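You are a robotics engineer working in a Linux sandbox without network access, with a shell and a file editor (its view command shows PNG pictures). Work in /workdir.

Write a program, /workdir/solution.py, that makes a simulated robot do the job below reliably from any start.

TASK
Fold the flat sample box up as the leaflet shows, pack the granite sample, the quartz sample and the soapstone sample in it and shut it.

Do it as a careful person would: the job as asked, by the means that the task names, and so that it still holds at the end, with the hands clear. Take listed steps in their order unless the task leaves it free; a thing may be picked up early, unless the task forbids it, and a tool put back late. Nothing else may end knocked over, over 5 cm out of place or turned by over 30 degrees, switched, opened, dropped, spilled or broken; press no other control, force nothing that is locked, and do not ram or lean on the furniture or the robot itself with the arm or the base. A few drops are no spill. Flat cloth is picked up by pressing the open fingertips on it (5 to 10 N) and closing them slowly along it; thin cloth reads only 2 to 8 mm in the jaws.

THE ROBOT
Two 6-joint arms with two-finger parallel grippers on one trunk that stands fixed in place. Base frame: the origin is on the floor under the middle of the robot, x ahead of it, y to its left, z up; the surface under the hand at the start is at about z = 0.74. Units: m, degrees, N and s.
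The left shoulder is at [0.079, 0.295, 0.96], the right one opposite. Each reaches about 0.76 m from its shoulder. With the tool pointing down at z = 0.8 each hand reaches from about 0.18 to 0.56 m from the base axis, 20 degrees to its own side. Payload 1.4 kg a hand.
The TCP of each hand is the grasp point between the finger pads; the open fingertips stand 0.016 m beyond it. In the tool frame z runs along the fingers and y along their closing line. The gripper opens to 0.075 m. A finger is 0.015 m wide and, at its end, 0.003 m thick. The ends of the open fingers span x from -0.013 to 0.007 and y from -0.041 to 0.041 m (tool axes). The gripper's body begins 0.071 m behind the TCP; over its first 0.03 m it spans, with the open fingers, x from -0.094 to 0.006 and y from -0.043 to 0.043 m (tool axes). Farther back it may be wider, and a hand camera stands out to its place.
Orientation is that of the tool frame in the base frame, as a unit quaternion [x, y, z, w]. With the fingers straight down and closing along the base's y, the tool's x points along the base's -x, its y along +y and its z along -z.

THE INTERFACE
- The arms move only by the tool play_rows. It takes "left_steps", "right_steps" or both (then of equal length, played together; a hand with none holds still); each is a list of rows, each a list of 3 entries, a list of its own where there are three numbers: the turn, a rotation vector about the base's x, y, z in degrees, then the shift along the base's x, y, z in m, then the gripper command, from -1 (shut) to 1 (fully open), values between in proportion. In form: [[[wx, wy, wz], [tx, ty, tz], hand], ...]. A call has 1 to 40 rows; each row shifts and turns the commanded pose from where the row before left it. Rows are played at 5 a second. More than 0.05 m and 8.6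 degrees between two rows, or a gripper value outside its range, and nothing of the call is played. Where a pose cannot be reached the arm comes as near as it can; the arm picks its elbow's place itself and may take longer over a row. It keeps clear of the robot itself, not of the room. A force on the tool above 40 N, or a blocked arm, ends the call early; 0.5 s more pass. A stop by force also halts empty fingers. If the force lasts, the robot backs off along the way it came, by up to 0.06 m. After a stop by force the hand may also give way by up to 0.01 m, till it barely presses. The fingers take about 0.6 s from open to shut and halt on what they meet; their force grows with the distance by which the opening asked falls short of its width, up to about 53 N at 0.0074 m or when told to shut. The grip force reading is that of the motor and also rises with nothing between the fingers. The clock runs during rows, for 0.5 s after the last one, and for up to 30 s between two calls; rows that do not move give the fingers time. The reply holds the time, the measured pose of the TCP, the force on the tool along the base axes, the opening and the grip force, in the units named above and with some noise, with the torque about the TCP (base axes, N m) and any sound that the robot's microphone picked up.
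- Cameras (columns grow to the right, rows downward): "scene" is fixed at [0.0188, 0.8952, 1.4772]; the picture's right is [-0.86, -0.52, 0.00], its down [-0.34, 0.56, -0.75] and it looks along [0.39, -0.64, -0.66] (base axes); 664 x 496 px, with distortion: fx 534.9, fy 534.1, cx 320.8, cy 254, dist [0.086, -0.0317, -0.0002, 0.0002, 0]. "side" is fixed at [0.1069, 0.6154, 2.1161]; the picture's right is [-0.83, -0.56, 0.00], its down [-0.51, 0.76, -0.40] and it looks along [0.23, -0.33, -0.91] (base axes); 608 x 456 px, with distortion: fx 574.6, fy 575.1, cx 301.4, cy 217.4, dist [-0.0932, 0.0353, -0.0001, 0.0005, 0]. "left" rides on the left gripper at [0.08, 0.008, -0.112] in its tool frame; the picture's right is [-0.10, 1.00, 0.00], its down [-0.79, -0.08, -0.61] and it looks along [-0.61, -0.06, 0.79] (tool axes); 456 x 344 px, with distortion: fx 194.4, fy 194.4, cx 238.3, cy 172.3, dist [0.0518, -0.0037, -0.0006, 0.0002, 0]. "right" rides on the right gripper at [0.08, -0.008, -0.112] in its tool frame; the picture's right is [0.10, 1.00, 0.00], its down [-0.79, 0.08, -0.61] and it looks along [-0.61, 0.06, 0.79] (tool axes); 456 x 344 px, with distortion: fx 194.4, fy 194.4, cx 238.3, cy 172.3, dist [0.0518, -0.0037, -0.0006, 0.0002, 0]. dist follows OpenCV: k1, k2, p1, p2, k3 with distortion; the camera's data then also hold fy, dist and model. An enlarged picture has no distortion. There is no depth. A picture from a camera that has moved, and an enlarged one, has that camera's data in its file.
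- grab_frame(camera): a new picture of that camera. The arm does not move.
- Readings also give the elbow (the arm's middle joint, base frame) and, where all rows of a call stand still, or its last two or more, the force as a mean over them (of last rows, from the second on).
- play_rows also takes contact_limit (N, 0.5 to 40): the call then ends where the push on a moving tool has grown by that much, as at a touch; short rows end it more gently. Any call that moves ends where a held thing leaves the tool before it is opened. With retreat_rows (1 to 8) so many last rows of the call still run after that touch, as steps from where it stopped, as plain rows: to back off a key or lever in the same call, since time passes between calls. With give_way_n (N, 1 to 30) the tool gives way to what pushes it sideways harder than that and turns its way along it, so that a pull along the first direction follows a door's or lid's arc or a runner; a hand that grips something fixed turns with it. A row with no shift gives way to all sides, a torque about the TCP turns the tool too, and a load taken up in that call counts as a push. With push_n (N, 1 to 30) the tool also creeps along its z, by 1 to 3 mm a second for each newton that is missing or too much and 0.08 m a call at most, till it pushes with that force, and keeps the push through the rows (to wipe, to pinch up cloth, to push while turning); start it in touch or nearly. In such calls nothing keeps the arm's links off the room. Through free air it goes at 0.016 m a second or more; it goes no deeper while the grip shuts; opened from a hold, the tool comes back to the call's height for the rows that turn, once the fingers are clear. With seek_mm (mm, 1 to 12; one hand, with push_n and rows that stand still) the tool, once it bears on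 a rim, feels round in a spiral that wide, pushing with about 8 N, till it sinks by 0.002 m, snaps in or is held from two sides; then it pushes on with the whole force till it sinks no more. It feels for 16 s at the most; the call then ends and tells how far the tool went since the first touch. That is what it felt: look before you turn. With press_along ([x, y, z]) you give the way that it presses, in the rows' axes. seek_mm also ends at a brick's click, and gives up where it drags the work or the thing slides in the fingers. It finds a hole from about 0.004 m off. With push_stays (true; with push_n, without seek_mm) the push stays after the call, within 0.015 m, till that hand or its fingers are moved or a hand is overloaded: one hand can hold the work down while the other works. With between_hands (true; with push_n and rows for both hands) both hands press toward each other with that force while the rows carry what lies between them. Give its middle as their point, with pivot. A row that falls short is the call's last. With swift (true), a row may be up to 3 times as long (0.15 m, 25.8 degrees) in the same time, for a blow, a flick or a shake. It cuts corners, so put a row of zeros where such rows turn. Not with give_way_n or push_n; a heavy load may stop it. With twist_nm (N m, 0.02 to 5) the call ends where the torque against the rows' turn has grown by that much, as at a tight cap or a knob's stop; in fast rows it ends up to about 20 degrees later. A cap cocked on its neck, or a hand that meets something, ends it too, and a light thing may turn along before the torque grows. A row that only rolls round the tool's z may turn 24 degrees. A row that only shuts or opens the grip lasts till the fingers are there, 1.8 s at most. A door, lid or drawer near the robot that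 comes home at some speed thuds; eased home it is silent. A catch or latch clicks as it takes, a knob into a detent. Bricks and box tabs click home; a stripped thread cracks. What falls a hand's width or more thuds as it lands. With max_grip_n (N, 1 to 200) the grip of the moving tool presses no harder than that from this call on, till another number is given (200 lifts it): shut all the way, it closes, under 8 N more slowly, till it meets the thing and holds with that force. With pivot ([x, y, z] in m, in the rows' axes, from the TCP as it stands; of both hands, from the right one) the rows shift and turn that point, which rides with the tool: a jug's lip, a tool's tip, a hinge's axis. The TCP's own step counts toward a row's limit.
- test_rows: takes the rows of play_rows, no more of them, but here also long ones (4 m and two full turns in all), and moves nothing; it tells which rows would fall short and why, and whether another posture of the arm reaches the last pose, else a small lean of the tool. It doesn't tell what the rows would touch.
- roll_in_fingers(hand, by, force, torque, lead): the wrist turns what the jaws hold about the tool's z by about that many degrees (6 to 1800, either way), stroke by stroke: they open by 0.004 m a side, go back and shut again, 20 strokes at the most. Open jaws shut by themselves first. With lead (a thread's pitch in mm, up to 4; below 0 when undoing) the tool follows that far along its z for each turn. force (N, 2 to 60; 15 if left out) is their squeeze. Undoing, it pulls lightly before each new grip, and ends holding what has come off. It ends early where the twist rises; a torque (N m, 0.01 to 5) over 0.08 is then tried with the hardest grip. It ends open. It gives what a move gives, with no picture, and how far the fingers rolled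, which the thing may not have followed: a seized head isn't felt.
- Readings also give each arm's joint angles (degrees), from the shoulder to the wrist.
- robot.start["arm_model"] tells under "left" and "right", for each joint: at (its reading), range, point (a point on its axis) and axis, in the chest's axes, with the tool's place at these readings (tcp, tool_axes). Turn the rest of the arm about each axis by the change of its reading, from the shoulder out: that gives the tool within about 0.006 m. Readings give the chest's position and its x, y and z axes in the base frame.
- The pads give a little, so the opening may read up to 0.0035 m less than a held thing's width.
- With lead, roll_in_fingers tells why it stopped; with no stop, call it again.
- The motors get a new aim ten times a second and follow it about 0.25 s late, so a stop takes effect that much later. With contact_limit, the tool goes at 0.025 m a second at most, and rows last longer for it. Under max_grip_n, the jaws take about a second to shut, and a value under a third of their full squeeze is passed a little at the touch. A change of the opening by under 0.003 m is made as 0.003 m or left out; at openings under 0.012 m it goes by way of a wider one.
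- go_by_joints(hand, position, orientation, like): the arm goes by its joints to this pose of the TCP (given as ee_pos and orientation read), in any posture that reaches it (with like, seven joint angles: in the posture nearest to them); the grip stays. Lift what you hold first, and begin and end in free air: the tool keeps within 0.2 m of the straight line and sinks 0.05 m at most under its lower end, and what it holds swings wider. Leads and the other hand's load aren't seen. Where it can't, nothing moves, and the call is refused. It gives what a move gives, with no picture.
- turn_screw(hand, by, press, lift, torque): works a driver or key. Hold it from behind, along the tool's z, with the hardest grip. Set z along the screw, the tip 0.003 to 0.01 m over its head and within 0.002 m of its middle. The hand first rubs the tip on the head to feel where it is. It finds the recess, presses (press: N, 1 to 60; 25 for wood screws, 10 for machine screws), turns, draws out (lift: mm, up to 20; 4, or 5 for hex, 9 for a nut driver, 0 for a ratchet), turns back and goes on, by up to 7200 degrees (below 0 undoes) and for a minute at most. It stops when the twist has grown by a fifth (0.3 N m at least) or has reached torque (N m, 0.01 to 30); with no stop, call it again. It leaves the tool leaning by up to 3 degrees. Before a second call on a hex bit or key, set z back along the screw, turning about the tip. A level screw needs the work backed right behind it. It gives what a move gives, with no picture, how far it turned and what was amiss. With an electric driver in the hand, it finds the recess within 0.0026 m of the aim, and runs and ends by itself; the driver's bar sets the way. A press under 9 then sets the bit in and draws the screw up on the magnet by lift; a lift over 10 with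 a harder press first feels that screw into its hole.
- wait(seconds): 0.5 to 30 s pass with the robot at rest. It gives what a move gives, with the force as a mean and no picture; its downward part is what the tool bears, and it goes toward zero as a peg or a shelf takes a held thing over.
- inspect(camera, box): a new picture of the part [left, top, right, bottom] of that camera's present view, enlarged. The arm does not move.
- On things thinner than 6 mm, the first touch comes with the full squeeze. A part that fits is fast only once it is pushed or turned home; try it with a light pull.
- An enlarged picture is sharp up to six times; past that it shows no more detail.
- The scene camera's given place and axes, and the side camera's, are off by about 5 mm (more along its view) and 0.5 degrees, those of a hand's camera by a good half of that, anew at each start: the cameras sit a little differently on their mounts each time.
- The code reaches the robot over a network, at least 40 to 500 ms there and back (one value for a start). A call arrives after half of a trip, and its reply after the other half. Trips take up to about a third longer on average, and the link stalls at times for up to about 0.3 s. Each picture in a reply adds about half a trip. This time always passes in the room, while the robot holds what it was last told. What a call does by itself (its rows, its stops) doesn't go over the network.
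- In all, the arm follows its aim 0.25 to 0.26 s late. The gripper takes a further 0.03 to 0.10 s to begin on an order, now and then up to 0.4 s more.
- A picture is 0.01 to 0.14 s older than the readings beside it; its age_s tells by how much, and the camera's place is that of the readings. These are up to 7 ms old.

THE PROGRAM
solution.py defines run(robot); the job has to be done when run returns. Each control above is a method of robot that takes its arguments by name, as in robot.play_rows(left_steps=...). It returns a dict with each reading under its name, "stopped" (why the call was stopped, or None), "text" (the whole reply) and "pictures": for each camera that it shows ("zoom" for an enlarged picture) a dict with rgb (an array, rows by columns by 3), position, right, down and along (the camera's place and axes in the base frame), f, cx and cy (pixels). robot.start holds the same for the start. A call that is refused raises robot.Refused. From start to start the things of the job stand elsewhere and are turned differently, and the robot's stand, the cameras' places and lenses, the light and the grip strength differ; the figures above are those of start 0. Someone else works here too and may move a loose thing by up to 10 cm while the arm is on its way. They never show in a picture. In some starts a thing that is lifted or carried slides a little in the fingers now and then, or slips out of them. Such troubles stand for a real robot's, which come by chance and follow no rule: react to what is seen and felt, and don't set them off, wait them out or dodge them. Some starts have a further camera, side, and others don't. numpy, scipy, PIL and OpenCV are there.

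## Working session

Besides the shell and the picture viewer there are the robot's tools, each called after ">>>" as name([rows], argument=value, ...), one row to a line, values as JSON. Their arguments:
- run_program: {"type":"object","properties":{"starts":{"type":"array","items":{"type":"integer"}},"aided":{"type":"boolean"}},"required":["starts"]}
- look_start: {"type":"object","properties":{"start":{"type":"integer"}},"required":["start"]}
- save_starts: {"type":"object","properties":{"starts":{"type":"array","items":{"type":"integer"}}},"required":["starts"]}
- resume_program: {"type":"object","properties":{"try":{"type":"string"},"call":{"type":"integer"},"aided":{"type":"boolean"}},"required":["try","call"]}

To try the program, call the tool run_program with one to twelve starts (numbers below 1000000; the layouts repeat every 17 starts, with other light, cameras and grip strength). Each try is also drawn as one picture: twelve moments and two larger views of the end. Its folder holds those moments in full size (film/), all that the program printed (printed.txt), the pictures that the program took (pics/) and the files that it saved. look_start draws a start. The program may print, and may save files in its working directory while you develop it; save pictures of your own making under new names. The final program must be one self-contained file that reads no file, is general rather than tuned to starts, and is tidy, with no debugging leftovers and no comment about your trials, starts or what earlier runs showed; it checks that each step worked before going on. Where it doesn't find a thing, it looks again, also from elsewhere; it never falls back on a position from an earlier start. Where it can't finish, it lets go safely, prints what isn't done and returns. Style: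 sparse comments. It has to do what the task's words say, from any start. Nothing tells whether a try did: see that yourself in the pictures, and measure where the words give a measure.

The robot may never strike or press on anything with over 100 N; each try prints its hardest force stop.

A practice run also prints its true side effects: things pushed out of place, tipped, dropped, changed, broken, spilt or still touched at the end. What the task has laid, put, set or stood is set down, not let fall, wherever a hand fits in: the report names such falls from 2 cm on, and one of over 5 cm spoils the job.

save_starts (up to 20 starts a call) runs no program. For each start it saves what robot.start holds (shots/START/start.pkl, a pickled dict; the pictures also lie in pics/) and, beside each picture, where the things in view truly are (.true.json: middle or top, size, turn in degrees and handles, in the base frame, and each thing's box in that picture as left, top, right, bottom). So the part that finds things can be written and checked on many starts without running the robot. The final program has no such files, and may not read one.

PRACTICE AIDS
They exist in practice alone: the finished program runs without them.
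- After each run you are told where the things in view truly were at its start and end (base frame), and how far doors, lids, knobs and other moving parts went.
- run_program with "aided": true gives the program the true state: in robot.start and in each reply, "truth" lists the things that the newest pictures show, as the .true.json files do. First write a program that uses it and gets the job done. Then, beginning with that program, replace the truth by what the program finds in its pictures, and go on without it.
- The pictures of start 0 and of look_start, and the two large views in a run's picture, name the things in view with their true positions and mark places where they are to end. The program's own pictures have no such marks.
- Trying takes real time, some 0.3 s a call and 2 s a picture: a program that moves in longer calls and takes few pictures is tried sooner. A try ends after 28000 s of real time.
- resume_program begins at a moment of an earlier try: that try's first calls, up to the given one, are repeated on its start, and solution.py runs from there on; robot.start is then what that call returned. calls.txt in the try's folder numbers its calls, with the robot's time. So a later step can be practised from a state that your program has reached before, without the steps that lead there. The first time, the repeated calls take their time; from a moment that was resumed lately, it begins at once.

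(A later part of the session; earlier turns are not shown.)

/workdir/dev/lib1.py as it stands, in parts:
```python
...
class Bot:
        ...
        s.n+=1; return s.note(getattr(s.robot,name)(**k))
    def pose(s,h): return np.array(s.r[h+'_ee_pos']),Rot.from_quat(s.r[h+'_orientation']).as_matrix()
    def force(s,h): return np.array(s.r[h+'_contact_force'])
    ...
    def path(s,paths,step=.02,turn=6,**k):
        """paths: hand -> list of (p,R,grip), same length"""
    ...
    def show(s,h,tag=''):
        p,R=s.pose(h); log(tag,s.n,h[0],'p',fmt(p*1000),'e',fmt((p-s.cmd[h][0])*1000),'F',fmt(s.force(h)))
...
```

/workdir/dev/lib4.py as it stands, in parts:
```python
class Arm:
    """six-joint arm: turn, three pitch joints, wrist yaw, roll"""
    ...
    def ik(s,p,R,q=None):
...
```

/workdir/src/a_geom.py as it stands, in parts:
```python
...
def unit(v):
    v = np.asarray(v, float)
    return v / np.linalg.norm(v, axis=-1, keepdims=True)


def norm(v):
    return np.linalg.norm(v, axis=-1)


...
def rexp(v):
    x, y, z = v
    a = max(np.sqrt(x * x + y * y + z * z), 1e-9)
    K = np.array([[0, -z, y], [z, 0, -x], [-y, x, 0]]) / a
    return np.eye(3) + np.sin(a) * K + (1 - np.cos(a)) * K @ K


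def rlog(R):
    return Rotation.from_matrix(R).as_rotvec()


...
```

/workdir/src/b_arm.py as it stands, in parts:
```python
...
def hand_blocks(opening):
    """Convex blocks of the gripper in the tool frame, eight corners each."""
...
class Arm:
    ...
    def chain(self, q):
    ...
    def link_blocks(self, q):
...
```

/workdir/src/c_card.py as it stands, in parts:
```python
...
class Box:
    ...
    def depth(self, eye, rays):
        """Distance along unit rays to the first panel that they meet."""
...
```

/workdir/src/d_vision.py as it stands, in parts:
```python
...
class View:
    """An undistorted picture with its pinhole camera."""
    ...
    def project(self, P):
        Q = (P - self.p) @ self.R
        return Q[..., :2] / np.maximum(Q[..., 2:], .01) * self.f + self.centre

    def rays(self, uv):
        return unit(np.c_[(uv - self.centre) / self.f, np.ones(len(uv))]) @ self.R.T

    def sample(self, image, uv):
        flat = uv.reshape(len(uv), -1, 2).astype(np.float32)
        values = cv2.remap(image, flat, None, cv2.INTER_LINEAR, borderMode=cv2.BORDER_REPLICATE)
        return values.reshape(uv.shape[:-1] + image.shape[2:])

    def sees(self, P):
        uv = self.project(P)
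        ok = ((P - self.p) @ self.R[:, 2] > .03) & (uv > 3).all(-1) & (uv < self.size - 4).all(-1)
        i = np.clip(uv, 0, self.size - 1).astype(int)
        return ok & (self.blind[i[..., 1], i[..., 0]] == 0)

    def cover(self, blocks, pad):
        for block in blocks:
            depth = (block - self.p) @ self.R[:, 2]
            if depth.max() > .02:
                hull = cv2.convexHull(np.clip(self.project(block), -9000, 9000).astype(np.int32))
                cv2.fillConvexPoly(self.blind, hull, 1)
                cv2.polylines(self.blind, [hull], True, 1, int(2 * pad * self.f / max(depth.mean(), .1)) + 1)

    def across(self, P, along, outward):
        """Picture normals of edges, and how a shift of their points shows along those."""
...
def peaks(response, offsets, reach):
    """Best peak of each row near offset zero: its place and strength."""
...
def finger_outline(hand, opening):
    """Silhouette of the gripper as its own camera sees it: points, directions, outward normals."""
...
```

```bash
cd /workdir/src; cat > e_world.py <<'E'
# ---------------------------------------------------------------- estimation

class World:
    """Kalman estimate of the arms' and cameras' errors together with the state of the box."""
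    SLOT = {'left': 0, 'right': 15, 'scene': 30, 'side': 36}
    BOX = 42
    JITTER = np.r_[[.0008] * 3, np.radians([.2] * 3)]

    def __init__(self, arms, postures):
        self.arms = arms
        self.x = np.zeros(self.BOX + 5 + len(NAMES))
        arm = np.r_[np.radians([.7, 1, 1.3, 3, 1.8, 1.8]), [.006] * 3, [.0035] * 3, np.radians([.3] * 3)]
        fixed = np.r_[[.007] * 3, np.radians([.5] * 3)]
        root = np.diag(np.r_[arm, arm, fixed, fixed, np.full(5 + len(NAMES), 1e-4)])
        for hand, q in postures.items():
            k = self.SLOT[hand]
            p, _, P, A = arms[hand].chain(q)
            root[k + 6:k + 9, k:k + 6] = -np.cross(A, p - P).T * arm[:6]
        self.cov = root @ root.T
        self.x[self.BOX + 2] = TABLE

    @property
    def box(self):
        return Box(self.x[self.BOX:])

    def loosen(self, index, sigma, value=None):
        i = self.BOX + index
        if value is not None:
            self.x[i] = value
            self.cov[i, :] = self.cov[:, i] = 0
        self.cov[i, i] += sigma ** 2

    def disturb(self, shift=.006, yaw=3.):
        for i, sigma in ((0, shift), (1, shift), (5, np.radians(yaw))):
            self.loosen(i, sigma)

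    def expect(self, name, deg, sigma):
        self.loosen(5 + PANEL[name], np.radians(sigma), np.radians(deg))

    def put(self, p, yaw, shift=.01, turn=3.):
        for i, (value, sigma) in enumerate(zip([p[0], p[1], TABLE, 0, 0, np.radians(yaw)],
                                               [shift, shift, 1e-4, 1e-4, 1e-4, np.radians(turn)])):
            self.loosen(i, sigma, value)

    def tool(self, hand, q, x=None):
        """True pose of the tool, from joint angles that already allow for sag and play."""
        e = (self.x if x is None else x)[self.SLOT[hand]:]
        p, R = self.arms[hand].fk(q + e[:6])
        return p + e[6:9], R

    def joints(self, hand, p, R):
        e = self.x[self.SLOT[hand]:]
        q, margin = self.arms[hand].ik(p - e[6:9], R)
        return q - e[:6], margin - np.degrees(abs(e[3]))

    def camera(self, view, x):
        e = x[self.SLOT[view.name]:]
        p, R = view.mount
        if view.name not in SIDE:
            return p + e[:3], rexp(e[3:6]) @ R
        tp, tR = self.tool(view.name, view.postures[view.name][0], x)
        return tp + tR @ (p + e[9:12]), tR @ rexp(e[12:15]) @ R

    def aim(self, view):
        """Give the view its estimated camera pose and mask the arms out."""
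        view.p, view.R = self.camera(view, self.x)
        for hand, (q, opening) in view.postures.items():
            p, R = self.tool(hand, q)
            own = hand == view.name
            view.cover([b @ R.T + p for b in hand_blocks(opening)[:7 if own else 9]], .003 if own else .008)
            if not own:
                view.cover(self.arms[hand].link_blocks(q), .012)
        return view

    def sensitivity(self, view):
        G = np.zeros((6, len(self.x)))
        p, R = self.camera(view, self.x)
        k = self.SLOT[view.name]
        for i in range(k, k + (15 if view.name in SIDE else 6)):
            x = self.x.copy()
            x[i] += 1e-5
            p1, R1 = self.camera(view, x)
            G[:, i] = np.r_[p1 - p, rlog(R1 @ R.T)] / 1e-5
        return G

    def fit_mount(self, view, opening):
        """Find the hand camera on its mount from the outline of the fingers in a mean picture."""
        P, along, out = finger_outline(view.name, opening)
        k = slice(self.SLOT[view.name] + 9, self.SLOT[view.name] + 15)
        prior, e = np.linalg.inv(self.cov[k, k]), self.x[k].copy()
        for reach in (14, 10, 6, 3, 2):
            view.p, view.R = view.mount[0] + e[:3], rexp(e[3:]) @ view.mount[1]
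            uv, n, gain = view.across(P, along, out)
            s = np.arange(-reach - 1, reach + 1.1, .5)
            f = np.exp(view.sample(view.light, uv[:, None] + s[:, None] * n[:, None]))
            off, strength = peaks(f[:, 4:] - f[:, :-4], s[2:-2], np.full(len(P), 2. * reach))
            J, d = -np.c_[gain, np.cross(P - view.p, gain)], np.zeros(6)
            for scale in (reach, reach / 2, reach / 3, reach / 3):
                w = (strength > 12) / (1 + ((off - J @ d) / scale) ** 2) ** 2 / 4
                info = J.T @ (J * w[:, None])
                d = np.linalg.solve(info + prior, J.T @ (w * off) - prior @ (e - self.x[k]))
            e += d
        if w.mean() > .1:
            self.x[k], self.cov[k, k] = e, np.linalg.inv(info + prior)

    def fit(self, views, stages=(2.5, 1.6, .9, .45, .2, .05)):
        """Pull the estimate onto the card's edges in the views; tells the share of edges found."""
        n = len(self.x)
        cov = np.zeros((n + 6 * len(views),) * 2)
        cov[:n, :n] = self.cov
        cov[n:, n:] = np.diag(np.concatenate([self.JITTER ** 2 * (1 if v.name in SIDE else .01) for v in views]))
        start = np.r_[self.x, np.zeros(6 * len(views))]
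        prior, y = np.linalg.inv(cov), start.copy()
        gains = [self.sensitivity(v) for v in views]
        for stage in stages:
            box, rows = Box(y[self.BOX:n]), []
            for k, (view, G) in enumerate(zip(views, gains)):
                jitter = slice(n + 6 * k, n + 6 * k + 6)
                p, R = self.camera(view, y)
                view.p, view.R = p + y[jitter][:3], rexp(y[jitter][3:]) @ R
                edges = Edges(view, box)
                J = np.zeros((len(edges.P), len(y)))
                J[:, :n], J[:, jitter] = edges.by_camera @ G, edges.by_camera
                J[:, self.BOX:n] = edges.by_box
                reach = stage * np.sqrt(((J @ cov) * J).sum(1)) + 2.5 * edges.sigma
                rows.append((J, reach, edges.sigma, *edges.search(reach)))
            J, reach, sigma, off, found = (np.concatenate(c) for c in zip(*rows))
            d = np.zeros(len(y))
            for share in (.8, .5, .3, .2, .2):
                w = found / (1 + ((off - J @ d) / np.maximum(share * reach, 1.5 * sigma)) ** 2) ** 2
                info = J.T @ (J * (w / (4 * sigma ** 2))[:, None])
                d = np.linalg.solve(info + prior, J.T @ (w * off / (4 * sigma ** 2)) - prior @ (y - start))
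            y += d
        self.x, self.cov = y[:n], np.linalg.inv(info + prior)[:n, :n]
        self.cov = (self.cov + self.cov.T) / 2
        return (w > .4).sum() / max(len(w), 1)


class Edges:
    """The pieces of the card's rim that a view should show."""

    def __init__(self, view, box):
        R = box.Rs[RIM_PANEL]
        P, out = box.rim(), np.einsum('nij,nj->ni', R, RIM_NORMAL)
        ray = unit(P - view.p)
        face = R[:, :, 2] * -np.sign((R[:, :, 2] * ray).sum(1))[:, None]
        P = P + face * THICK / 2
        along = np.cross(out, face)
        ok = view.sees(P) & ((RIM_HINGE == 0) | (abs(box.state[5 + RIM_HINGE]) > .5)) & (abs((along * ray).sum(1)) < .95)
        ok[ok] = box.depth(view.p, unit(P[ok] - view.p)) > norm(P[ok] - view.p) - .004
        self.view, self.index = view, np.flatnonzero(ok)
        self.P, out, face, along = P[ok], out[ok], face[ok], along[ok]
        self.uv, self.n, gain = view.across(self.P, along, out)
        self.half = view.project(self.P + along * RIM_HALF[ok, None]) - self.uv
        self.cut = np.maximum(-(gain * face).sum(1) * THICK, 0) * (RIM_HINGE[ok] == 0)
        scale = norm(gain)
        self.free = np.isinf(box.depth(view.p, view.rays(self.uv + self.n * (self.cut + .0035 * scale)[:, None])))
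        self.sigma = np.hypot(.35, scale * np.where(RIM_HINGE[ok] == 0, .0005, .001))
        self.by_camera = -np.c_[gain, np.cross(self.P - view.p, gain)]
        turns = (np.cross(self.P[:, None] - box.pivots, gain[:, None]) * box.axes).sum(2) * CARRIED_BY[RIM_PANEL[ok]]
        self.by_box = np.c_[gain, np.cross(self.P - box.p, gain), turns[:, 1:]]

    def response(self, span):
        s = np.arange(-span - 1.5, span + 1.6, .5)
        uv = (self.uv[:, None, None] + s[:, None, None] * self.n[:, None, None]
              + np.linspace(-1, 1, 4)[:, None] * self.half[:, None, None])
        warmth, light = (self.view.sample(image, uv).mean(2) for image in (self.view.warmth, self.view.light))
        clear = self.view.sample(self.view.blind, uv[:, 3:-3, 0]) == 0
        dw, dl = warmth[:, :-6] - warmth[:, 6:], light[:, :-6] - light[:, 6:]
        inner = np.where(self.cut[:, None] > 1, dl, abs(dl)) / .12
        return s[3:-3], np.where(self.free[:, None], dw / .04, inner) * clear

    def search(self, reach):
        if not len(reach):
            return reach, reach
        offsets, response = self.response(np.ceil(min(reach.max(), 80)))
        off, strength = peaks(response * (abs(offsets) < reach[:, None] + 1), offsets, reach)
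        return off, (strength > 1) * 1.


E
cat > /workdir/dev/env2.py <<'E'
import os,glob,pickle,json; os.chdir('/tmp')
exec(''.join(open(f).read() for f in sorted(glob.glob('/workdir/src/*.py'))))
np.set_printoptions(precision=4,suppress=True,linewidth=200)
def fmt(v,n=1): return '['+' '.join('%.*f'%(n,x) for x in np.ravel(v))+']'
def start(i): return pickle.load(open('/workdir/shots/%d/start.pkl'%i,'rb'))
def truth(i):
    T={}
    for c in('scene','side','left','right'):
        f='/workdir/shots/%d/pics/000_%s.true.json'%(i,c)
        if os.path.exists(f):
            for t in json.load(open(f))['things']: T[t['name']]=t
    return T
def overlay(view,box,scale=2):
    im=cv2.resize(view.rgb,None,fx=scale,fy=scale,interpolation=cv2.INTER_CUBIC); E=Edges(view,box)
    m=cv2.resize(view.blind,None,fx=scale,fy=scale,interpolation=cv2.INTER_NEAREST)>0; im[m,2]=np.minimum(im[m,2].astype(int)+60,255)
    for uv,h,fr in zip(E.uv,E.half,E.free):
        a,b=[tuple((((uv+s*h*.6+.5)*scale-.5)*16).astype(int).tolist()) for s in(-1,1)]; cv2.line(im,a,b,(255,0,0) if fr else (0,255,0),1,cv2.LINE_AA,4)
    return im
def sheet(ims,n=3,w=530,name='/tmp/a.png'):
    h=w*3//4; ims=[cv2.resize(i,(w,h),interpolation=cv2.INTER_AREA) for i in ims]; ims+=[ims[0]*0]*(-len(ims)%n)
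    cv2.imwrite(name,np.vstack([np.hstack(ims[i:i+n]) for i in range(0,len(ims),n)])[...,::-1])
E
cat > /tmp/t.py <<'E'
exec(open('/workdir/dev/env2.py').read())
import time
for s in(12,5,10):
    st=start(s); arms={h:Arm(st,h) for h in SIDE}; rd=lambda r,h:(np.array(r[h+'_ee_pos']),Rotation.from_quat(r[h+'_orientation']).as_matrix())
    W=World(arms,{h:arms[h].ik(*rd(st,h))[0] for h in SIDE})
    D,o,Rb,*_=pickle.load(open('/workdir/runs/019_start%d/cal.pkl'%s,'rb')); W.put(o,np.degrees(np.arctan2(Rb[1,0],Rb[0,0])),.002,.5)
    for h in SIDE:
        L=[d for d in D if d['h']==h]; V=[]
        for d in L:
            v=View(d['pic']); v.name=h; p,R=rd(d['r'],h); v.mount=(R.T@(v.p-p),R.T@v.R); q=arms[h].ik(p,R)[0]
            sg=np.tanh((arms[h].ik(*d['cmd'])[0]-q)/.003); v.postures={h:(q+arms[h].sag(q)-PLAY*sg,.075)}; V.append(v)
        m=View(dict(L[0]['pic'],rgb=np.mean([d['pic']['rgb'] for d in L[:5]],0).astype(np.uint8))); m.name=h; m.mount=V[0].mount; W.fit_mount(m,.0749)
        k=W.SLOT[h]; print(s,h,'mount',fmt(W.x[k+9:k+12]*1000)); E=[];F=[]; t0=time.time()
        for v in V:
            W.aim(v); p0,R0=v.p,v.R; tip=W.tool(h,v.postures[h][0])[0]; F.append(W.fit([v])); E.append(np.r_[1000*(v.p+v.R@R0.T@(tip-p0)-tip),np.degrees(rlog(v.R@R0.T))])
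        E=np.array(E); print(' found',fmt(F,2)); print(' pred err',fmt(norm(E[:,:3])),'%.2fs'%((time.time()-t0)/len(V))); print(' ',fmt(np.degrees(W.x[k:k+6])),fmt(W.x[k+6:k+12]*1000),fmt(W.box.p*1000),W.box.yaw)
sheet([overlay(v,W.box) for v in V[:4]],2,800)
E
python3 /tmp/t.py
```

```text
12 left mount [-7.6 1.2 -0.9]
 found [0.82 0.74 0.88 0.81 0.90 0.97 0.87 0.79 0.89 0.87 0.80 0.82 0.83 0.73 0.81 0.94 0.90 0.80 0.89 0.82 0.85 0.71]
 pred err [5.9 3.1 1.6 3.4 1.7 0.8 1.0 0.9 1.0 1.0 0.9 0.9 0.8 0.9 0.6 0.5 0.6 1.1 0.4 0.9 0.7 0.7] 0.02s
  [0.1 -1.8 0.1 0.9 -0.4 -1.3] [6.4 0.5 -4.0 -7.1 1.2 -0.9] [351.9 137.7 740.0] -80.94221855009451
12 right mount [3.7 -2.2 -2.5]
 found [0.73 0.83 0.79 0.84 0.89 0.90 0.89 0.81 0.82 0.67 0.84 0.72 0.77 0.78 0.82 0.80 0.74 0.83 0.80 0.78 0.81 0.86]
 pred err [9.8 5.7 1.9 1.0 0.6 0.7 0.9 0.6 0.8 0.9 0.4 1.2 1.6 0.7 0.6 0.8 1.1 0.6 1.3 0.6 0.8 0.5] 0.03s
  [0.0 -2.0 0.6 3.4 0.7 1.5] [14.6 4.1 -4.2 3.2 -2.2 -2.5] [351.7 138.2 740.0] -80.99739072304405
5 left mount [-0.1 -1.1 -1.1]
 found [0.75 0.82 0.81 0.76 0.70 0.77 0.91 0.76 0.90 0.71 0.76 0.72 0.85 0.90 0.87 0.80 0.84 0.91 0.74 0.81 0.65 0.88]
 pred err [7.5 1.8 4.3 3.2 1.0 1.1 1.2 1.1 1.0 0.8 0.5 0.3 0.5 1.1 1.1 0.6 0.4 1.3 0.9 1.1 0.3 1.1] 0.03s
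  [-0.3 -2.0 1.2 -1.4 -1.5 2.1] [2.4 3.8 1.0 -0.4 -0.9 -0.4] [426.9 203.0 740.0] -82.15162791180803
5 right mount [-4.8 1.8 1.1]
 found [0.81 0.74 0.72 0.84 0.62 0.84 0.77 0.71 0.75 0.66 0.74 0.86 0.66 0.79 0.72 0.74 0.80 0.77 0.67 0.69 0.75 0.70]
 pred err [14.7 3.7 2.7 1.8 1.6 1.2 1.2 1.0 0.9 1.2 1.1 1.0 0.8 2.5 0.5 0.4 0.2 1.3 1.3 0.6 1.3 0.9] 0.03s
  [-0.0 -1.6 -0.2 -0.9 1.7 -1.1] [-6.8 5.9 -2.4 -5.1 1.4 1.1] [426.9 202.7 740.0] -82.12344995554844
10 left mount [-1.7 2.3 -4.0]
 found [0.87 0.72 0.88 0.88 0.92 0.81 0.92 0.91 0.72 0.85 0.85 0.90 0.74 0.68 0.83 0.84 0.82 0.86 0.83 0.78 0.92 0.66]
 pred err [7.0 2.3 6.2 0.5 1.1 0.5 0.4 0.7 0.7 0.6 0.2 1.2 0.9 0.7 0.9 0.7 0.6 0.8 0.6 0.7 0.8 1.2] 0.03s
  [-0.3 -1.8 1.0 2.8 -1.6 -0.9] [17.6 -0.8 -2.0 -1.6 2.5 -3.7] [440.7 179.4 740.0] -87.15005702953982
10 right mount [-0.5 -0.3 2.6]
 found [0.70 0.79 0.75 0.79 0.91 0.88 0.84 0.79 0.86 0.87 0.70 0.71 0.82 0.83 0.79 0.78 0.92 0.89 0.81 0.76 0.63 0.81]
 pred err [13.8 3.9 5.5 1.2 0.4 1.2 0.8 2.9 4.7 2.0 1.1 1.8 1.1 1.4 1.6 1.1 0.4 1.2 0.6 1.6 3.5 0.9] 0.03s
  [-0.2 -1.3 -1.7 -4.2 0.5 -1.8] [-26.6 0.5 -5.9 -0.4 -0.4 3.0] [441.5 180.8 740.0] -86.9517460584578
```

```bash
cd /workdir; ls; ls src dev runs; wc -l src/* dev/*; cat src/a_geom.py src/b_arm.py
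```

```text
dev
mk.sh
pics
runs
shots
solution.py
src
start0
dev:
cal.pkl
env.py
env2.py
lib0.py
lib1.py
lib2.py
lib3.py
lib4.py
sheet.py

runs:
002_start1
003_start12
004_start12
005_start12
006_start12
007_start12
008_start12
009_start12
010_start12
011_start12
012_start12
013_start12
014_start12
015_start12
016_start12
017_start12
018_start12
019_start10
019_start12
019_start5

src:
a_geom.py
b_arm.py
c_card.py
d_vision.py
e_world.py
    73 src/a_geom.py
   114 src/b_arm.py
   124 src/c_card.py
    83 src/d_vision.py
   180 src/e_world.py
   200 dev/cal.pkl
    10 dev/env.py
    21 dev/env2.py
    16 dev/lib0.py
    80 dev/lib1.py
    31 dev/lib2.py
    97 dev/lib3.py
    28 dev/lib4.py
    12 dev/sheet.py
  1069 total
"""Fold the flat sample box, pack the three stone samples and shut it."""
import itertools

import cv2
import numpy as np
from scipy.spatial import cKDTree
from scipy.spatial.transform import Rotation

X, Y, Z = np.eye(3)
TABLE = 0.74
SIDE = {'left': -1, 'right': 1}


class Trouble(Exception):
    pass


def unit(v):
    v = np.asarray(v, float)
    return v / np.linalg.norm(v, axis=-1, keepdims=True)


def norm(v):
    return np.linalg.norm(v, axis=-1)


def sin(deg):
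    return np.sin(np.radians(deg))


def cos(deg):
    return np.cos(np.radians(deg))


def wrap(deg, period=360):
    return (deg + period / 2) % period - period / 2


def rexp(v):
    x, y, z = v
    a = max(np.sqrt(x * x + y * y + z * z), 1e-9)
    K = np.array([[0, -z, y], [z, 0, -x], [-y, x, 0]]) / a
    return np.eye(3) + np.sin(a) * K + (1 - np.cos(a)) * K @ K


def rlog(R):
    return Rotation.from_matrix(R).as_rotvec()


def rot(axis, deg):
    return rexp(unit(axis) * np.radians(deg))


def frame(z, y):
    z = unit(z)
    y = unit(y - z * (y @ z))
    return np.c_[np.cross(y, z), y, z]


def grid(*axes):
    return np.array(list(itertools.product(*axes)), float)


def inside(poly, P):
    a, b = poly, np.roll(poly, -1, 0)
    x, y = P[:, :1], P[:, 1:2]
    cut = a[:, 0] + (b[:, 0] - a[:, 0]) * (y - a[:, 1]) / (b[:, 1] - a[:, 1] + 1e-12)
    return (((a[:, 1] > y) != (b[:, 1] > y)) & (x < cut)).sum(1) % 2 == 1


DOWN = frame(-Z, Y)


# ---------------------------------------------------------------- arm model

SERVO = np.array([80., 80., 80., 10., 10., 10.])                # N m / rad
GEAR = np.radians([.12, .12, .12, .5, .5, .5])                  # rad / N m, unseen by the motors
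PLAY = np.radians([.2, .04, .02, .05, .1, .05])
FRICTION = np.radians([.25, .78, .55, .43, .42, .41])
TIP = 0.016


def hand_blocks(opening):
    """Convex blocks of the gripper in the tool frame, eight corners each."""
    def block(*levels):
        return np.vstack([grid(xs, ys, [z]) for z, xs, ys in levels]) / 1000
    g = opening * 500
    blocks = []
    for s in (1, -1):
        end = (16, (-7, 7), (s * g, s * (g + 3)))
        waist = (-12, (-30, 7), (s * g, s * (g + 7)))
        root = (-58, (-80, 7), (s * g, s * (g + 23)))
        rack = [(z, (-95, 7), (s * (g - 42), s * (g + 24))) for z in (-58, -72)]
        blocks += [block(end, waist), block(waist, root), block(*rack)]
    blocks.append(block(*[(z, (-94, 7), (-48, 48)) for z in (-71, -90)]))
    blocks.append(block(*[(z, (-74, -14), (-30, 30)) for z in (-90, -195)]))
    blocks.append(block((-92, (-14, 102), (-26, 26)), (-140, (-14, 102), (-26, 26))))
    return blocks


def cloud(blocks, spacing=.018):
    points = []
    for b in blocks:
        sizes = [norm(b[4] - b[0]), norm(b[6] - b[4]), norm(b[5] - b[4])]
        w = grid(*[np.linspace(0, 1, int(s / spacing) + 2) for s in sizes])
        w = w[((w == 0) | (w == 1)).any(1)]
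        points.append(np.where(grid(*[(0, 1)] * 3)[None], w[:, None], 1 - w[:, None]).prod(2) @ b)
    return np.vstack(points)


class Arm:
    """Base turn, three pitch joints, wrist yaw and roll."""
    HOME = np.radians([0, 0, 90, 0, 90, 0])

    def __init__(self, start, hand):
        model = start['arm_model'][hand]
        self.joints = [i for i, a in enumerate(model['axis']) if norm(a) > .5]
        chest, origin = np.array(start['chest axes']).T, np.array(start['chest position'])
        self.limits = np.radians(model['range'])[self.joints]
        self.zero = np.radians(model['at'])[self.joints]
        self.points = np.array(model['point'])[self.joints] @ chest.T + origin
        self.axes = unit(np.array(model['axis'])[self.joints]) @ chest.T
        self.p0, self.R0 = chest @ model['tcp'] + origin, chest @ np.array(model['tool_axes']).T
        p, R, P, A = self.chain(self.HOME)
        p[1] = P[:, 1] = P[0, 1]
        self.zero, self.p0, self.R0, self.points, self.axes = self.HOME, p, np.round(R), P, np.round(A)
        self.wrist = self.R0.T @ (np.array([P[4, 0], P[0, 1], P[3, 2]]) - p)
        fore = P[3] - P[2]
        self.lengths = P[2, 2] - P[1, 2], norm(fore), P[4, 0] - P[3, 0]
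        self.kink = np.arctan2(fore[2], fore[0])

    def chain(self, q):
        R, t, P, A = np.eye(3), np.zeros(3), [], []
        for p, a, d in zip(self.points, self.axes, q - self.zero):
            P.append(R @ p + t)
            A.append(R @ a)
            Q = rexp(a * d)
            t, R = R @ (p - Q @ p) + t, R @ Q
        return R @ self.p0 + t, R @ self.R0, np.array(P), np.array(A)

    def fk(self, q):
        return self.chain(q)[:2]

    def ik(self, p, R):
        """Joint angles and the margin (degrees) to the nearest limit, negative when out of reach."""
        l1, l2, l3 = self.lengths
        W, z = p + R @ self.wrist, R[:, 2]
        d = W - self.points[0]
        r = unit([d[0], d[1], 0])
        yaw = np.arcsin(np.clip(z[1] * r[0] - z[0] * r[1], -1, 1))
        pitch = (np.arctan2(-z[2], z @ r) + np.pi / 2) % (2 * np.pi) - np.pi / 2
        a = d @ r - (self.points[1, 0] - self.points[0, 0]) - l3 * np.cos(pitch)
        b = W[2] - self.points[1, 2] + l3 * np.sin(pitch)
        c = (a * a + b * b - l1 * l1 - l2 * l2) / (2 * l1 * l2)
        elbow = np.arccos(np.clip(c, -1, 1))
        q2 = np.arctan2(a, b) - np.arctan2(l2 * np.sin(elbow), l1 + l2 * np.cos(elbow))
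        q3 = elbow + self.kink
        n = r * np.sin(pitch) + Z * np.cos(pitch)
        roll = np.arctan2(n @ R[:, 1], -n @ R[:, 0])
        q = np.array([np.arctan2(r[1], r[0]) * self.axes[0, 2], q2, q3, pitch - q2 - q3 + np.pi / 2,
                      np.pi / 2 + yaw * self.axes[4, 2], roll * self.axes[5, 0]])
        margin = np.degrees(min((q - self.limits[:, 0]).min(), (self.limits[:, 1] - q).min(), (elbow - .25) / 2))
        return q, margin if c < 1 else min(margin, 100 * (.92 - c))

    def torque(self, q, force, at=TIP * Z):
        p, R, P, A = self.chain(q)
        return (np.cross(p + R @ at - P, force) * A).sum(1)

    def sag(self, q):
        p, R, P, A = self.chain(q)
        W = p + R @ self.wrist
        centres = np.array([P[0], (P[1] + P[2]) / 2, (P[2] + P[3]) / 2, (P[3] + P[4]) / 2, W, W + R @ [.01, 0, .07]])
        weights = np.array([0, 6, 10, 4.5, 4, 7.5])
        moments = np.cumsum((centres * weights[:, None])[::-1], 0)[::-1] - P * np.cumsum(weights[::-1])[::-1, None]
        return GEAR * (moments[:, 0] * A[:, 1] - moments[:, 1] * A[:, 0])

    def link_blocks(self, q):
        p, R, P, A = self.chain(q)
        W = p + R @ self.wrist
        blocks = []
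        for a, b, across, r in ((P[1], P[2], A[1], .045), (P[2], P[3], A[1], .042), (P[3], P[4], A[1], .036),
                                (W, W + A[4] * .09, A[1], .034)):
            e = frame(b - a, across)
            blocks.append(np.vstack([c + grid((-r, r), (-r, r), [0]) @ e.T for c in (a, b)]))
        return blocks
```

```bash
cd /workdir; cat src/c_card.py src/d_vision.py
```

```text
# ---------------------------------------------------------------- the blank
# Box frame: u to the right, v toward the lid, origin under the middle of the floor panel.

THICK = 0.003


def cut_pattern():
    def both(half):
        return half + [(-u, v) for u, v in half[::-1]]
    panels = {
        'floor': ('', (0, 0), (1, 0), both([(96.2, -81.5), (96.2, 81.5)])),
        'front': ('floor', (0, -81.5), (-1, 0), both([(97.7, -125.3), (97.7, -87), (96.2, -81.5)])),
        'top': ('front', (0, -125.3), (-1, 0), both([(93.5, -131.3), (93.5, -125.3)])),
        'inner': ('top', (0, -131.3), (-1, 0),
                  both([(35.5, -173), (38.6, -176), (68.2, -176), (71.3, -173), (90.3, -173), (93.5, -131.3)])),
        'back': ('floor', (0, 81.5), (1, 0), both([(96.2, 81.5), (96.2, 125)])),
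        'lid': ('back', (0, 125), (1, 0), both([(92.4, 125), (92.4, 277)])),
        'flap': ('lid', (0, 277), (1, 0), both([(87.3, 277), (75, 311)]))}
    for name, s in SIDE.items():
        for part, parent, pivot, axis, outline in (
                ('', 'floor', (96.2, 0), (0, -s), [(96.2, -78.6), (139, -78.6), (139, 78.6), (96.2, 78.6)]),
                (' front ear', name, (118.5, -78.6), (-1, 0),
                 [(100, -134.3), (127, -134.3), (137, -115), (137, -78.6), (100, -78.6)]),
                (' back ear', name, (118.5, 78.6), (1, 0),
                 [(99.8, 78.6), (137, 78.6), (137, 108), (127, 127.7), (99.8, 127.7)]),
                (' wing', 'lid', (92.4, 205), (0, -s),
                 [(92.4, 130.8), (99.5, 132.3), (105, 135.9), (112, 143.3), (119.4, 154.5), (126.4, 168),
                  (126.4, 256), (92.4, 270)])):
            panels[name + part] = parent, (s * pivot[0], pivot[1]), axis, [(s * u, v) for u, v in outline][::s]
    names = list(panels)
    parent, pivot, axis, outline = zip(*panels.values())
    return (names, [names.index(p) if p else -1 for p in parent], np.c_[np.array(pivot) / 1000, np.zeros(len(names))],
            np.c_[np.array(axis), np.zeros(len(names))], [np.array(o) / 1000 for o in outline])


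NAMES, PARENT, PIVOT, AXIS, OUTLINE = cut_pattern()
PANEL = {name: i for i, name in enumerate(NAMES)}
SLOTS = [np.array([(s * 34.5, -78), (s * 34.5, -73), (s * 71.7, -73), (s * 71.7, -78)][::s]) / 1000 for s in (1, -1)]
CARRIED_BY = np.eye(len(NAMES))
for _i in range(1, len(NAMES)):
    CARRIED_BY[_i] += CARRIED_BY[PARENT[_i]]


def rim_pieces(length=.011):
    """Short pieces of all panel borders: panel, middle, outward normal, half length, hinge (0 for a cut edge)."""
    pieces = []
    for i, outline in enumerate(OUTLINE):
        for poly in [outline] + (SLOTS if i == 0 else []):
            for a, b in zip(poly, np.roll(poly, -1, 0)):
                span = norm(b - a)
                n, t = round(span / length), (b - a) / span
                for k in range(n):
                    p, out = a + (b - a) * (k + .5) / n, np.array([t[1], -t[0]])
                    mates = [max(i, j) for j in range(len(NAMES)) if (PARENT[j] == i or PARENT[i] == j)
                             and inside(OUTLINE[j], (p + out * .0005)[None])[0]]
                    pieces.append((i, np.r_[p, 0], np.r_[out, 0], .4 * span / n, max(mates, default=0)))
    return [np.array(column) for column in zip(*pieces)]


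RIM_PANEL, RIM_POINT, RIM_NORMAL, RIM_HALF, RIM_HINGE = rim_pieces()


class Box:
    """The card in one state: position (3), tilt (2), yaw and the fold angles, in radians."""

    def __init__(self, state):
        self.state = np.array(state)
        self.p, self.yaw = self.state[:3], np.degrees(state[5])
        self.R = rexp([state[3], state[4], 0]) @ rexp(Z * state[5])
        self.u, self.v, self.up = self.R.T
        self.angle = dict(zip(NAMES[1:], np.degrees(state[6:])))
        Rs, ts = [self.R], [self.p + self.up * THICK / 2]
        for i in range(1, len(NAMES)):
            R, Q = Rs[PARENT[i]], rexp(AXIS[i] * state[5 + i])
            Rs.append(R @ Q)
            ts.append(ts[PARENT[i]] + R @ (PIVOT[i] - Q @ PIVOT[i]))
        self.Rs, self.ts = np.array(Rs), np.array(ts)
        self.pivots = np.einsum('nij,nj->ni', self.Rs, PIVOT) + self.ts
        self.axes = np.einsum('nij,nj->ni', self.Rs, AXIS)

    def at(self, u, v, z=0.):
        return self.p + self.R @ [u, v, z]

    def on(self, name, u, v, z=0.):
        """A point of the flat pattern as its panel now stands."""
        return self.Rs[PANEL[name]] @ [u, v, z] + self.ts[PANEL[name]]

    def hinge(self, name):
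        """Middle and axis of a crease, and the way its panel points when flat."""
        i = PANEL[name]
        return self.pivots[i], self.axes[i], np.cross(self.Rs[PARENT[i]][:, 2], self.axes[i])

    def folded(self, angles):
        state = self.state.copy()
        for name, deg in angles.items():
            state[5 + PANEL[name]] = np.radians(deg)
        return Box(state)

    def rim(self):
        return np.einsum('nij,nj->ni', self.Rs[RIM_PANEL], RIM_POINT) + self.ts[RIM_PANEL]

    def depth(self, eye, rays):
        """Distance along unit rays to the first panel that they meet."""
        nearest = np.full(len(rays), np.inf)
        for R, t, outline in zip(self.Rs, self.ts, OUTLINE):
            e, d = (eye - t) @ R, rays @ R
            s = (np.sign(e[2]) * THICK / 2 - e[2]) / (d[:, 2] + 1e-12)
            flat = e[:2] + d[:, :2] * s[:, None]
            k = np.flatnonzero((s > 0) & (s < nearest) & (flat > outline.min(0)).all(1) & (flat < outline.max(0)).all(1))
            k = k[inside(outline, flat[k])]
            nearest[k] = s[k]
        return nearest

    def distance(self, P, skip=()):
        """Smallest distance from the points to the card."""
        least = 1.
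        for name, R, t, outline in zip(NAMES, self.Rs, self.ts, OUTLINE):
            if name not in skip:
                Q = (P - t) @ R
                beside = np.maximum(np.maximum(outline.min(0) - Q[:, :2], Q[:, :2] - outline.max(0)), 0)
                least = min(least, np.sqrt((beside ** 2).sum(1) + Q[:, 2] ** 2).min())
        return least - THICK / 2


# ---------------------------------------------------------------- pictures

class View:
    """An undistorted picture with its pinhole camera."""

    def __init__(self, picture):
        self.f, self.centre = picture['f'], np.array([picture['cx'], picture['cy']])
        self.p = np.array(picture['position'], float)
        self.R = Rotation.from_matrix(np.c_[picture['right'], picture['down'], picture['along']]).as_matrix()
        rgb = np.ascontiguousarray(picture['rgb'][..., :3])
        self.size = np.array(rgb.shape[1::-1])
        self.blind = np.zeros(rgb.shape[:2], np.uint8)
        if picture.get('dist') is not None:
            K = np.array([[self.f, 0, self.centre[0]], [0, self.f, self.centre[1]], [0, 0, 1]])
            lens = K.copy()
            lens[1, 1] = picture.get('fy', self.f)
            maps = cv2.initUndistortRectifyMap(lens, np.array(picture['dist']), None, K, tuple(self.size), cv2.CV_32FC1)
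            rgb = cv2.remap(rgb, *maps, cv2.INTER_CUBIC, borderMode=cv2.BORDER_REPLICATE)
            self.blind = cv2.remap(self.blind, *maps, cv2.INTER_NEAREST, borderValue=1)
        self.rgb = rgb
        soft = cv2.GaussianBlur(rgb.astype(np.float32), (0, 0), .6)
        self.light = np.log(soft.mean(2) + 25)
        self.warmth = (soft[..., 0] - soft[..., 2]) / (soft.sum(2) + 120)

    def project(self, P):
        Q = (P - self.p) @ self.R
        return Q[..., :2] / np.maximum(Q[..., 2:], .01) * self.f + self.centre

    def rays(self, uv):
        return unit(np.c_[(uv - self.centre) / self.f, np.ones(len(uv))]) @ self.R.T

    def sample(self, image, uv):
        flat = uv.reshape(len(uv), -1, 2).astype(np.float32)
        values = cv2.remap(image, flat, None, cv2.INTER_LINEAR, borderMode=cv2.BORDER_REPLICATE)
        return values.reshape(uv.shape[:-1] + image.shape[2:])

    def sees(self, P):
        uv = self.project(P)
        ok = ((P - self.p) @ self.R[:, 2] > .03) & (uv > 3).all(-1) & (uv < self.size - 4).all(-1)
        i = np.clip(uv, 0, self.size - 1).astype(int)
        return ok & (self.blind[i[..., 1], i[..., 0]] == 0)

    def cover(self, blocks, pad):
        for block in blocks:
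            depth = (block - self.p) @ self.R[:, 2]
            if depth.max() > .02:
                hull = cv2.convexHull(np.clip(self.project(block), -9000, 9000).astype(np.int32))
                cv2.fillConvexPoly(self.blind, hull, 1)
                cv2.polylines(self.blind, [hull], True, 1, int(2 * pad * self.f / max(depth.mean(), .1)) + 1)

    def across(self, P, along, outward):
        """Picture normals of edges, and how a shift of their points shows along those."""
        uv = self.project(P)
        t = unit(self.project(P + along * 1e-4) - uv + 1e-9)
        n = np.c_[t[:, 1], -t[:, 0]]
        Q = (P - self.p) @ self.R
        gain = np.c_[n, -(n * Q[:, :2]).sum(1) / Q[:, 2]] @ self.R.T * (self.f / Q[:, 2:])
        flip = np.where((gain * outward).sum(1) < 0, -1, 1)[:, None]
        return uv, n * flip, gain * flip


def peaks(response, offsets, reach):
    """Best peak of each row near offset zero: its place and strength."""
    j = (response[:, 1:-1] * np.exp(-.5 * (offsets[1:-1] / reach[:, None]) ** 2)).argmax(1) + 1
    i = np.arange(len(j))
    a, b, c = response[i, j - 1], response[i, j], response[i, j + 1]
    fine = np.clip((a - c) / np.minimum(a - 2 * b + c, -1e-6), -1, 1) / 2
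    return offsets[j] + fine * (offsets[1] - offsets[0]), b


def finger_outline(hand, opening):
    """Silhouette of the gripper as its own camera sees it: points, directions, outward normals."""
    g, k = opening * 500, -SIDE[hand]
    lines = [((-.45, -k * 22, -71.5), (-.45, -k * 6, -71.5), (0, 0, 1))]
    for s in (1, -1):
        lines += [((-14.75, s * g, 4), (-37.1, s * g, -30), (-1, 0, 1)),
                  ((7, s * (g + 1.44), 12), (7, s * (g + 4.86), -6), (0, s, 0)),
                  ((7, s * (g + 7.77), -18), (7, s * (g + 17.84), -42), (0, s, 0)),
                  ((4.25, s * (g + 1.2), 16), (4.25, s * (g + 1.8), 16), (0, 0, 1))]
    a, b, n = np.repeat(np.array(lines), 5, 0).transpose(1, 0, 2)
    return (a + (b - a) * np.tile(np.linspace(0, 1, 5), len(lines))[:, None]) / 1000, unit(b - a), n
```

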